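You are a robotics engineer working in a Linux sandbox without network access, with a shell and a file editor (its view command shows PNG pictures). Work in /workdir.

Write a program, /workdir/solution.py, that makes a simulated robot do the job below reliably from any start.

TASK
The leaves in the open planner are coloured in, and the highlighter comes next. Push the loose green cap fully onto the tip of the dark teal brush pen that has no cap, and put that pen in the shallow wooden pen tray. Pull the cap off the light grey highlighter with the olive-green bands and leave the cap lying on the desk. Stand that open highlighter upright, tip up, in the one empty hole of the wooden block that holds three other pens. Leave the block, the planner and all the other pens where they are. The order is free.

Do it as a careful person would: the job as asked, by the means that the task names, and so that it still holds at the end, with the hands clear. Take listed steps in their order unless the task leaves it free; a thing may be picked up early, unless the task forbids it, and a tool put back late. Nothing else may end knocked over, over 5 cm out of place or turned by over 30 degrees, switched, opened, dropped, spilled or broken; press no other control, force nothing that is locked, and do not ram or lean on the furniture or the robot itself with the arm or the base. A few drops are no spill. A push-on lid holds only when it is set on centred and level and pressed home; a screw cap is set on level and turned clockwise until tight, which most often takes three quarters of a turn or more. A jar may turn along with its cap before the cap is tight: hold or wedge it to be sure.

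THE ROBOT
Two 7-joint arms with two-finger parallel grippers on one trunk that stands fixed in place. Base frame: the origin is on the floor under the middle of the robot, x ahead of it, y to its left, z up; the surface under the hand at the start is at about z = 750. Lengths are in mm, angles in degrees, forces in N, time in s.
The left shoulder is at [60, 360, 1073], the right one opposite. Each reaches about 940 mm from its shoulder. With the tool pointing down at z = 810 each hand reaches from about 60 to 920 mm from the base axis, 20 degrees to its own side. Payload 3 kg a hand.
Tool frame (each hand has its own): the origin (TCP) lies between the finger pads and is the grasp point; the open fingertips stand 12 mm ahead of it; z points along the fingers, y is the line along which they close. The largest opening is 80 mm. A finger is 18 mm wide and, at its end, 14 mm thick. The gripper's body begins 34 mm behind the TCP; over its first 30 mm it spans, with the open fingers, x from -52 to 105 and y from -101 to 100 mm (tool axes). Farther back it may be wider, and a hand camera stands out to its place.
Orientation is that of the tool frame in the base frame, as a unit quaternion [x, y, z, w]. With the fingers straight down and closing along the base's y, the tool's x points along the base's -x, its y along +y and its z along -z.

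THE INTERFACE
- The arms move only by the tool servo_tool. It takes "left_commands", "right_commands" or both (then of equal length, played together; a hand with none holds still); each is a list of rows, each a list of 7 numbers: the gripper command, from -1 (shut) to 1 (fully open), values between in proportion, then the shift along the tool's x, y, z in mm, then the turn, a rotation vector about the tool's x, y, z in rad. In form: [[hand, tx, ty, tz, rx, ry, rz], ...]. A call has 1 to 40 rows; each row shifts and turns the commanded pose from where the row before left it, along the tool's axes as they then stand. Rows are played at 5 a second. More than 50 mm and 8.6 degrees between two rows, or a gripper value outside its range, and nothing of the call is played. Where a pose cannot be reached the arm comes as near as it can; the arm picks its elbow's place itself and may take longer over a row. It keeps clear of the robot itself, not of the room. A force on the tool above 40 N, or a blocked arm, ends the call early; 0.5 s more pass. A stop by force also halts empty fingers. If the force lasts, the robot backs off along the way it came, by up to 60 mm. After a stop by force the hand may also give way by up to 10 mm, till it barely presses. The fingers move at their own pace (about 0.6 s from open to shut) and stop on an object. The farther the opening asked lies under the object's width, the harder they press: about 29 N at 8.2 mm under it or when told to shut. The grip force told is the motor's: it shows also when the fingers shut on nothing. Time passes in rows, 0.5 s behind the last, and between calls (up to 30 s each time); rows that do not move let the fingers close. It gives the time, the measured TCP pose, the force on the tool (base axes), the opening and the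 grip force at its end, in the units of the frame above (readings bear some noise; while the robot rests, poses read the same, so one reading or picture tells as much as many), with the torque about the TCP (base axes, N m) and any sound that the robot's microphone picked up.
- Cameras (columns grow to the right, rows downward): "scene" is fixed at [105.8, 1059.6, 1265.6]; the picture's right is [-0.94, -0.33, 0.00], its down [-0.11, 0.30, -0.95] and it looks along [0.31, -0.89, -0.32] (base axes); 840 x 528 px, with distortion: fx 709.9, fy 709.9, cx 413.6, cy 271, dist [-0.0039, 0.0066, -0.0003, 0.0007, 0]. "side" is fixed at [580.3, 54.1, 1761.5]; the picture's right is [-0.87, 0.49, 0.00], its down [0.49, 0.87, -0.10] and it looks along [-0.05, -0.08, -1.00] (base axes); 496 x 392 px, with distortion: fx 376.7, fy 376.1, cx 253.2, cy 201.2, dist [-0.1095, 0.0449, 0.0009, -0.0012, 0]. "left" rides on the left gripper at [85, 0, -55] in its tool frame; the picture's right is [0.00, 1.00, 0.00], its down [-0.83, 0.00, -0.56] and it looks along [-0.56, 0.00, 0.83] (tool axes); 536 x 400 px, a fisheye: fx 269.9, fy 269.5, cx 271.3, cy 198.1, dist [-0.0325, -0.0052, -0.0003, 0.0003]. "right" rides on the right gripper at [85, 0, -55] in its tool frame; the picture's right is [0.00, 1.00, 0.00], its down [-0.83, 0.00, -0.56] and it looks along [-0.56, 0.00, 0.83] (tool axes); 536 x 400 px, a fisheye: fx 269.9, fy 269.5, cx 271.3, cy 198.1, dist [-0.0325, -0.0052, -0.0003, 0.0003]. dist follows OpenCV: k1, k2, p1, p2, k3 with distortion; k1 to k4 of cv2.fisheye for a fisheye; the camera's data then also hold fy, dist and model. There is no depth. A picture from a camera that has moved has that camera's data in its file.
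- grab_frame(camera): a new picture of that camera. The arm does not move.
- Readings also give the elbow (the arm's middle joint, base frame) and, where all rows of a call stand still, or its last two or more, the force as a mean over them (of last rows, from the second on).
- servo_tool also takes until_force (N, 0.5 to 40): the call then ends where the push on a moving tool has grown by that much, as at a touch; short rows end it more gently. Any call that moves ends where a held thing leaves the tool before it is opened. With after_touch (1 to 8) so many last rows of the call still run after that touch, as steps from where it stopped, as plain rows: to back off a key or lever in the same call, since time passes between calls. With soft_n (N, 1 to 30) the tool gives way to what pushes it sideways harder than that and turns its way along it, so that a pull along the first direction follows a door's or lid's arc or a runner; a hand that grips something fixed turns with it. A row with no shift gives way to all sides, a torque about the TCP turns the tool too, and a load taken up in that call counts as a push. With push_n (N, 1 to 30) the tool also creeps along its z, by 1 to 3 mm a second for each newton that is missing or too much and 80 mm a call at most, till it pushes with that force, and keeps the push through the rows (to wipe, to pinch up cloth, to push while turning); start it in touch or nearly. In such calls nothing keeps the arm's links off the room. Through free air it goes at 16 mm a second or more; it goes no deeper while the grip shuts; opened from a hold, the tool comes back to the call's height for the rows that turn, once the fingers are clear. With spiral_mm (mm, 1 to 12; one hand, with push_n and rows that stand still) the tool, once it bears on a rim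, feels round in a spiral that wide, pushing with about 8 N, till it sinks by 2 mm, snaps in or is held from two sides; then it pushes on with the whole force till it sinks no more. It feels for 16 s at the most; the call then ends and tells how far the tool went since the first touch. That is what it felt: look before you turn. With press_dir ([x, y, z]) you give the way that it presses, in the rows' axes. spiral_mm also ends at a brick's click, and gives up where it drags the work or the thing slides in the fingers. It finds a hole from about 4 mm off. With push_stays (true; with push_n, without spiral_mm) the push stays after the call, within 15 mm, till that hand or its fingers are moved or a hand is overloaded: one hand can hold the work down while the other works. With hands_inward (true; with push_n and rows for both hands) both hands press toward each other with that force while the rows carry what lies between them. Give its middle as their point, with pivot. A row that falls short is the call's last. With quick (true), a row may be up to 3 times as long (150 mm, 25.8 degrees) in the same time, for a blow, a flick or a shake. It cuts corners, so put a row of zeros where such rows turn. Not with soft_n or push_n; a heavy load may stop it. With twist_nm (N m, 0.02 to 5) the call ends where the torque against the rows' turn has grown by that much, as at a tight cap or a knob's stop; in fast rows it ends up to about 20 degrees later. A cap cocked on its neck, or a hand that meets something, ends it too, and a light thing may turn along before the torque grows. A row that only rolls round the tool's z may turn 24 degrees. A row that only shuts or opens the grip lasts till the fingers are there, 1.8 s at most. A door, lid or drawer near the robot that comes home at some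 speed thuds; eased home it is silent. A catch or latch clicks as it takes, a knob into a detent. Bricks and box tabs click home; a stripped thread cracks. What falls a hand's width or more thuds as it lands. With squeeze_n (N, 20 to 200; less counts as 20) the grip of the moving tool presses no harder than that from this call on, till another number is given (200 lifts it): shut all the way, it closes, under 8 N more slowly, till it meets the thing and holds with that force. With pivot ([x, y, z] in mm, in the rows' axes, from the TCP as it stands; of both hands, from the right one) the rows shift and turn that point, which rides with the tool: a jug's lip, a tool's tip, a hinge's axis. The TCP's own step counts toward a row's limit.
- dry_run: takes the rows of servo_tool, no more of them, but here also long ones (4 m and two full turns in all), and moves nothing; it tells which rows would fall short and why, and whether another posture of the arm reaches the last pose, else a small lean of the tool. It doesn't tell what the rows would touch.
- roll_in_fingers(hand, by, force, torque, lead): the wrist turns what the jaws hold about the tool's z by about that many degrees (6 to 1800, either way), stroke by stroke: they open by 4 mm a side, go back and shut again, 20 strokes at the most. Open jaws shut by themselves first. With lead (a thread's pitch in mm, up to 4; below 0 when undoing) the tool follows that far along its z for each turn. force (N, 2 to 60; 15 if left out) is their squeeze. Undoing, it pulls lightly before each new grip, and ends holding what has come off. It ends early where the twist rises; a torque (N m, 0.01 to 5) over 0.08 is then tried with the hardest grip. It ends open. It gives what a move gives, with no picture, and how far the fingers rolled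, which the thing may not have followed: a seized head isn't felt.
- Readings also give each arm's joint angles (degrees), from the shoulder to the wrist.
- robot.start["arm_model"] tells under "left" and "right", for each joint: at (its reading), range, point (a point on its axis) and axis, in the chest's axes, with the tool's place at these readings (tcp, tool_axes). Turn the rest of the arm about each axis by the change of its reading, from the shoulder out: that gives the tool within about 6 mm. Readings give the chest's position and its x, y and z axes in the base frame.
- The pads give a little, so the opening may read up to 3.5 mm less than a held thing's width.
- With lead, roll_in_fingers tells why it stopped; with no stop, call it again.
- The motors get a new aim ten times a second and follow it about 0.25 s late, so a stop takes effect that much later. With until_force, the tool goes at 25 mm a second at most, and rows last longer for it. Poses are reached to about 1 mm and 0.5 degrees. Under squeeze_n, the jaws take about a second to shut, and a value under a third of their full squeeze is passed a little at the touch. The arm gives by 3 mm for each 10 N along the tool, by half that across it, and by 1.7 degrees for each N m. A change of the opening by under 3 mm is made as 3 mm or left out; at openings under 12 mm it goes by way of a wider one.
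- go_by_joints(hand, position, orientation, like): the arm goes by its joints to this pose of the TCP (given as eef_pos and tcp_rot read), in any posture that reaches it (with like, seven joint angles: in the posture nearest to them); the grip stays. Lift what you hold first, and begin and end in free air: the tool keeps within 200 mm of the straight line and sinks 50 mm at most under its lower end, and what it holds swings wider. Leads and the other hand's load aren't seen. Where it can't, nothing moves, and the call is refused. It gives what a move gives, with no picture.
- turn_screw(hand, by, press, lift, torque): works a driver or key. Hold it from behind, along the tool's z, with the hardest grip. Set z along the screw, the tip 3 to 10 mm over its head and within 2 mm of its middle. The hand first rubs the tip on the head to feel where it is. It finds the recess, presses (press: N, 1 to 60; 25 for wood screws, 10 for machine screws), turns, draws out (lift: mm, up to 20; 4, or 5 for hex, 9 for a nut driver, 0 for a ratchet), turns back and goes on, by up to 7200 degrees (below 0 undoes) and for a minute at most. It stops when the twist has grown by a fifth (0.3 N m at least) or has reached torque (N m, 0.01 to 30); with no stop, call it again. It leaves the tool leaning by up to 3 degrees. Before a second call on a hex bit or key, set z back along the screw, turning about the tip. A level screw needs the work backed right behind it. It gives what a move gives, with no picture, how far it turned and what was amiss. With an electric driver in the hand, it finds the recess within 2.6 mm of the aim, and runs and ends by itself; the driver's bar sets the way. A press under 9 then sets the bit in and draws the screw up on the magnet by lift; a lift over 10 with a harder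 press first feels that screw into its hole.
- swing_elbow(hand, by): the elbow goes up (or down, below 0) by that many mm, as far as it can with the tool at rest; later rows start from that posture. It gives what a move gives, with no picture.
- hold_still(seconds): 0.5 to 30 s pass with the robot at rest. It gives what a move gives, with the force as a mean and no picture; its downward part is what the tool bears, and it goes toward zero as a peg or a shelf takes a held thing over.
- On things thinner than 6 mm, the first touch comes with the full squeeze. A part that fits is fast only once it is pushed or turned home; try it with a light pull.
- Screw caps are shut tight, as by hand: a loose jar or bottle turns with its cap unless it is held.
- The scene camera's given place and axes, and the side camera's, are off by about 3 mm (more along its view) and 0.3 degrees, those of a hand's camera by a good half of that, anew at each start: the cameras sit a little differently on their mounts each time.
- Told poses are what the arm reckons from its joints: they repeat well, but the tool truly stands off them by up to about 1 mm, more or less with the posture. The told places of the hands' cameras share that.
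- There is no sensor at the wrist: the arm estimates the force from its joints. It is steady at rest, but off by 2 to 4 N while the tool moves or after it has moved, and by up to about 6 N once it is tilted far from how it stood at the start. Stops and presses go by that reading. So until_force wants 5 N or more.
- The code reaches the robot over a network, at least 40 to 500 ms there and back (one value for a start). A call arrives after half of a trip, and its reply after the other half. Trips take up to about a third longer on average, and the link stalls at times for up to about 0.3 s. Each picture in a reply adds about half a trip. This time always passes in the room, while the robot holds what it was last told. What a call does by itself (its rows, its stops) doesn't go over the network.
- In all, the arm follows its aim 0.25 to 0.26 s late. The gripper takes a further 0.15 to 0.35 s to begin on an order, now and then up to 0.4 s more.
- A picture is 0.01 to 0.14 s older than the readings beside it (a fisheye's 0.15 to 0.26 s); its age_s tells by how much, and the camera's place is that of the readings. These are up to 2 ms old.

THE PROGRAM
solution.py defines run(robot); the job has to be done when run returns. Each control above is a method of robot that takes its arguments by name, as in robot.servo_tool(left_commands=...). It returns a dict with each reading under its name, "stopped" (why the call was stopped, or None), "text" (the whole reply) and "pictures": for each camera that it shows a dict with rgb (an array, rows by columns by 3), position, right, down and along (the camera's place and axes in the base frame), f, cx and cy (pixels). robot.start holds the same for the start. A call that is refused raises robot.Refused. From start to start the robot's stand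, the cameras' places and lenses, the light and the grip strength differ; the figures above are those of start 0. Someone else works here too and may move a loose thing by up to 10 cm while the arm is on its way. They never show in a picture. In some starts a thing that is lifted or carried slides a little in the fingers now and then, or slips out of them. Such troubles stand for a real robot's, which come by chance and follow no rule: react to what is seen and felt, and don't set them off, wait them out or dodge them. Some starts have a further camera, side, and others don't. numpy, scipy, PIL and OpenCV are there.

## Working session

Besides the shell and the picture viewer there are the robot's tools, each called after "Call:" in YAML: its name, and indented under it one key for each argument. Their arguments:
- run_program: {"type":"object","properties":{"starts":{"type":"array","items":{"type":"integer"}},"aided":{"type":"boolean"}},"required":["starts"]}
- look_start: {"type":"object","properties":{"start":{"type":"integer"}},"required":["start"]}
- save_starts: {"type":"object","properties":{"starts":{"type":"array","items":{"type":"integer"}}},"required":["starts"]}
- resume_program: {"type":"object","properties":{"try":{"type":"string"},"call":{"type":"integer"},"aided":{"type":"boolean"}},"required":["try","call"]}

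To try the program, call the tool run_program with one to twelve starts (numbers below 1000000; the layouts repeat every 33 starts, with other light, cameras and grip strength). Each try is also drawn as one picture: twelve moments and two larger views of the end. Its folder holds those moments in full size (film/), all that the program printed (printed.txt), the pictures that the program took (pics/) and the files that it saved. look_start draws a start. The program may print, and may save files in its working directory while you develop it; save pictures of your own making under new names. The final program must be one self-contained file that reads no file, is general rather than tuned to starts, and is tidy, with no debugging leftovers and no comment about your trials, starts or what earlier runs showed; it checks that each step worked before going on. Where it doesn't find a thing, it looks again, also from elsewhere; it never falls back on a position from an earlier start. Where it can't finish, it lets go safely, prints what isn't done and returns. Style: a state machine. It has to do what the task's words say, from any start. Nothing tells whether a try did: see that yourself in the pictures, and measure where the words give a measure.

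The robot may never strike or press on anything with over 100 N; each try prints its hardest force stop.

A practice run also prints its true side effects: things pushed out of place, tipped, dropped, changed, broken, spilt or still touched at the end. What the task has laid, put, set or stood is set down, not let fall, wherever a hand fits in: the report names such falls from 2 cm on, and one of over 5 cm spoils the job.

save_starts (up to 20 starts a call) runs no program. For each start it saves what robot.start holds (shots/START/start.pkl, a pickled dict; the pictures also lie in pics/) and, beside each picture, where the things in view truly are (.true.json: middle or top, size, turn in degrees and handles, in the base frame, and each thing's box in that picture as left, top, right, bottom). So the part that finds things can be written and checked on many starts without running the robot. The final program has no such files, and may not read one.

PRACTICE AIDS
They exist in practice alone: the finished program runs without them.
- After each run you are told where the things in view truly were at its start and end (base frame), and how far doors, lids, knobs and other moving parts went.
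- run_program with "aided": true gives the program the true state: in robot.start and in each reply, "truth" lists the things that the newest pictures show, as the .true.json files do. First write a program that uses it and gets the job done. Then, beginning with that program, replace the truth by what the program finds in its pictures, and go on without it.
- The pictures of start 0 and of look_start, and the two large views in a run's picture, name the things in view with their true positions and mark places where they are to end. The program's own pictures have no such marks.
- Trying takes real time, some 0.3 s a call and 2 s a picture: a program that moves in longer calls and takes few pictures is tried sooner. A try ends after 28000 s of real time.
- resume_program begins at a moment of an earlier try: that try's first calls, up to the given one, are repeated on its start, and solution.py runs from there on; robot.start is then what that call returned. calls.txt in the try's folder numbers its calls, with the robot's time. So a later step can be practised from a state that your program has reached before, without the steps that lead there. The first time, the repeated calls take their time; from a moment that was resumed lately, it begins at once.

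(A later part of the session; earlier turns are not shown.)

View /workdir/view/a.png

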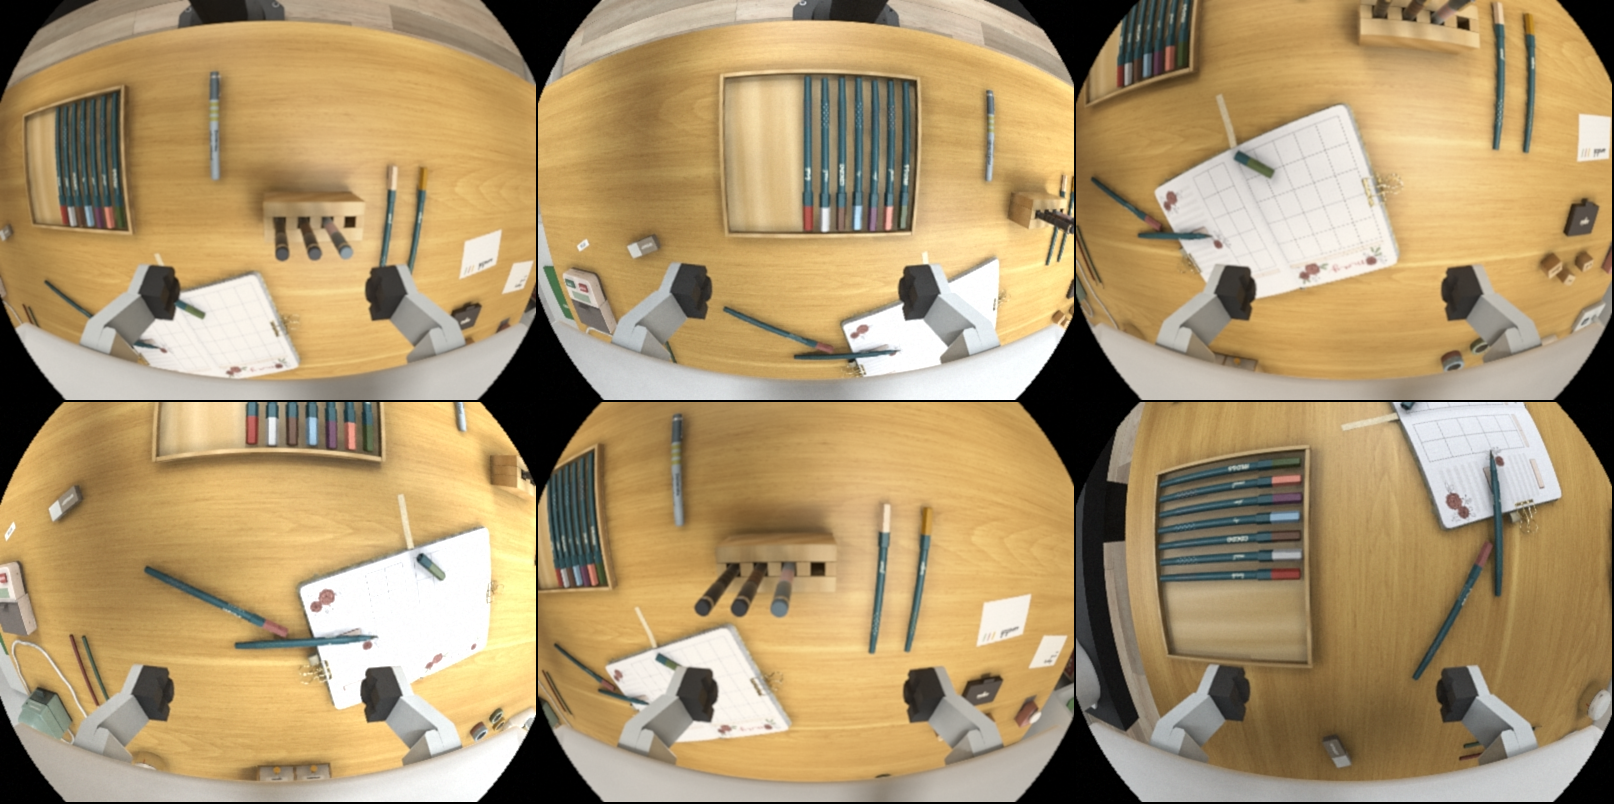

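```bash
cd /workdir && grep -rh "fall short" runs/*/printed.txt | head -5 | cut -c1-600; ls runs/011_start6/film | head -20; python3 - <<'E'
import cv2,glob,numpy as np
fs=sorted(glob.glob('/workdir/runs/011_start6/film/*'))
ims=[cv2.imread(f) for f in fs]
print([i.shape for i in ims])
cv2.imwrite('/workdir/view/a.png',np.vstack([np.hstack([ims[4],ims[7]]),np.hstack([ims[8],ims[11]])]))
E
```

```text
DRY {'stopped': None, 'text': 'right hand would fall short: row 2, 3 (row 2: the arm is stretched; short by 216.0 mm and 0.0 degrees; no clear posture reaches the last pose from here)', 'right hand would fall short': 'row 2, 3 (row 2: the arm is stretched; short by 216.0 mm and 0.0 degrees; no clear posture reaches the last pose from here)', 'truth': [{'name': 'sage brush pen', 'centre': [768.0, -154.0, 767.0], 'size': [10.0, 10.0, 179.0], 'yaw': 13.0, 'tilt': 82, 'foot_top_z': [747.0, 787.0]}, {'name': 'pen tray', 'top': [450.0, -200.0, 755.0], 'size': [240.0, 198.0], 'yaw': -90.0}, {'name': 
DRY {'stopped': None, 'text': 'right hand would fall short: row 1, 2, 3 (row 1: the arm is stretched; short by 96.0 mm and 0.0 degrees; no clear posture reaches the last pose from here)', 'right hand would fall short': 'row 1, 2, 3 (row 1: the arm is stretched; short by 96.0 mm and 0.0 degrees; no clear posture reaches the last pose from here)', 'truth': [{'name': 'sage brush pen', 'centre': [818.0, -104.0, 767.0], 'size': [10.0, 10.0, 179.0], 'yaw': 13.0, 'tilt': 82, 'foot_top_z': [747.0, 787.0]}, {'name': 'pen tray', 'top': [500.0, -150.0, 755.0], 'size': [240.0, 198.0], 'yaw': -90.0}, {'nam
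DRY {'stopped': None, 'text': 'right hand would fall short: row 2, 3 (row 2: the arm is stretched; short by 279.0 mm and 0.0 degrees; no clear posture reaches the last pose from here)', 'right hand would fall short': 'row 2, 3 (row 2: the arm is stretched; short by 279.0 mm and 0.0 degrees; no clear posture reaches the last pose from here)', 'truth': [{'name': 'sage brush pen', 'centre': [768.0, -154.0, 767.0], 'size': [10.0, 10.0, 179.0], 'yaw': 13.0, 'tilt': 82, 'foot_top_z': [747.0, 787.0]}, {'name': 'pen tray', 'top': [450.0, -200.0, 755.0], 'size': [240.0, 198.0], 'yaw': -90.0}, {'name': 
DRY {'stopped': None, 'text': 'right hand would fall short: row 1, 2, 3 (row 1: the arm is stretched; short by 29.0 mm and 0.0 degrees; no clear posture reaches the last pose from here)', 'right hand would fall short': 'row 1, 2, 3 (row 1: the arm is stretched; short by 29.0 mm and 0.0 degrees; no clear posture reaches the last pose from here)', 'truth': [{'name': 'sage brush pen', 'centre': [768.0, -104.0, 767.0], 'size': [10.0, 10.0, 179.0], 'yaw': 13.0, 'tilt': 82, 'foot_top_z': [747.0, 787.0]}, {'name': 'pen tray', 'top': [450.0, -150.0, 755.0], 'size': [240.0, 198.0], 'yaw': -90.0}, {'nam
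00_0s.png
01_13s.png
02_26s.png
03_44s.png
04_63s.png
05_74s.png
06_91s.png
07_103s.png
08_121s.png
09_146s.png
10_163s.png
11_185s.png
[(400, 640, 3), (400, 640, 3), (400, 640, 3), (400, 640, 3), (400, 640, 3), (400, 640, 3), (400, 640, 3), (400, 640, 3), (400, 640, 3), (400, 640, 3), (400, 640, 3), (400, 640, 3)]
```

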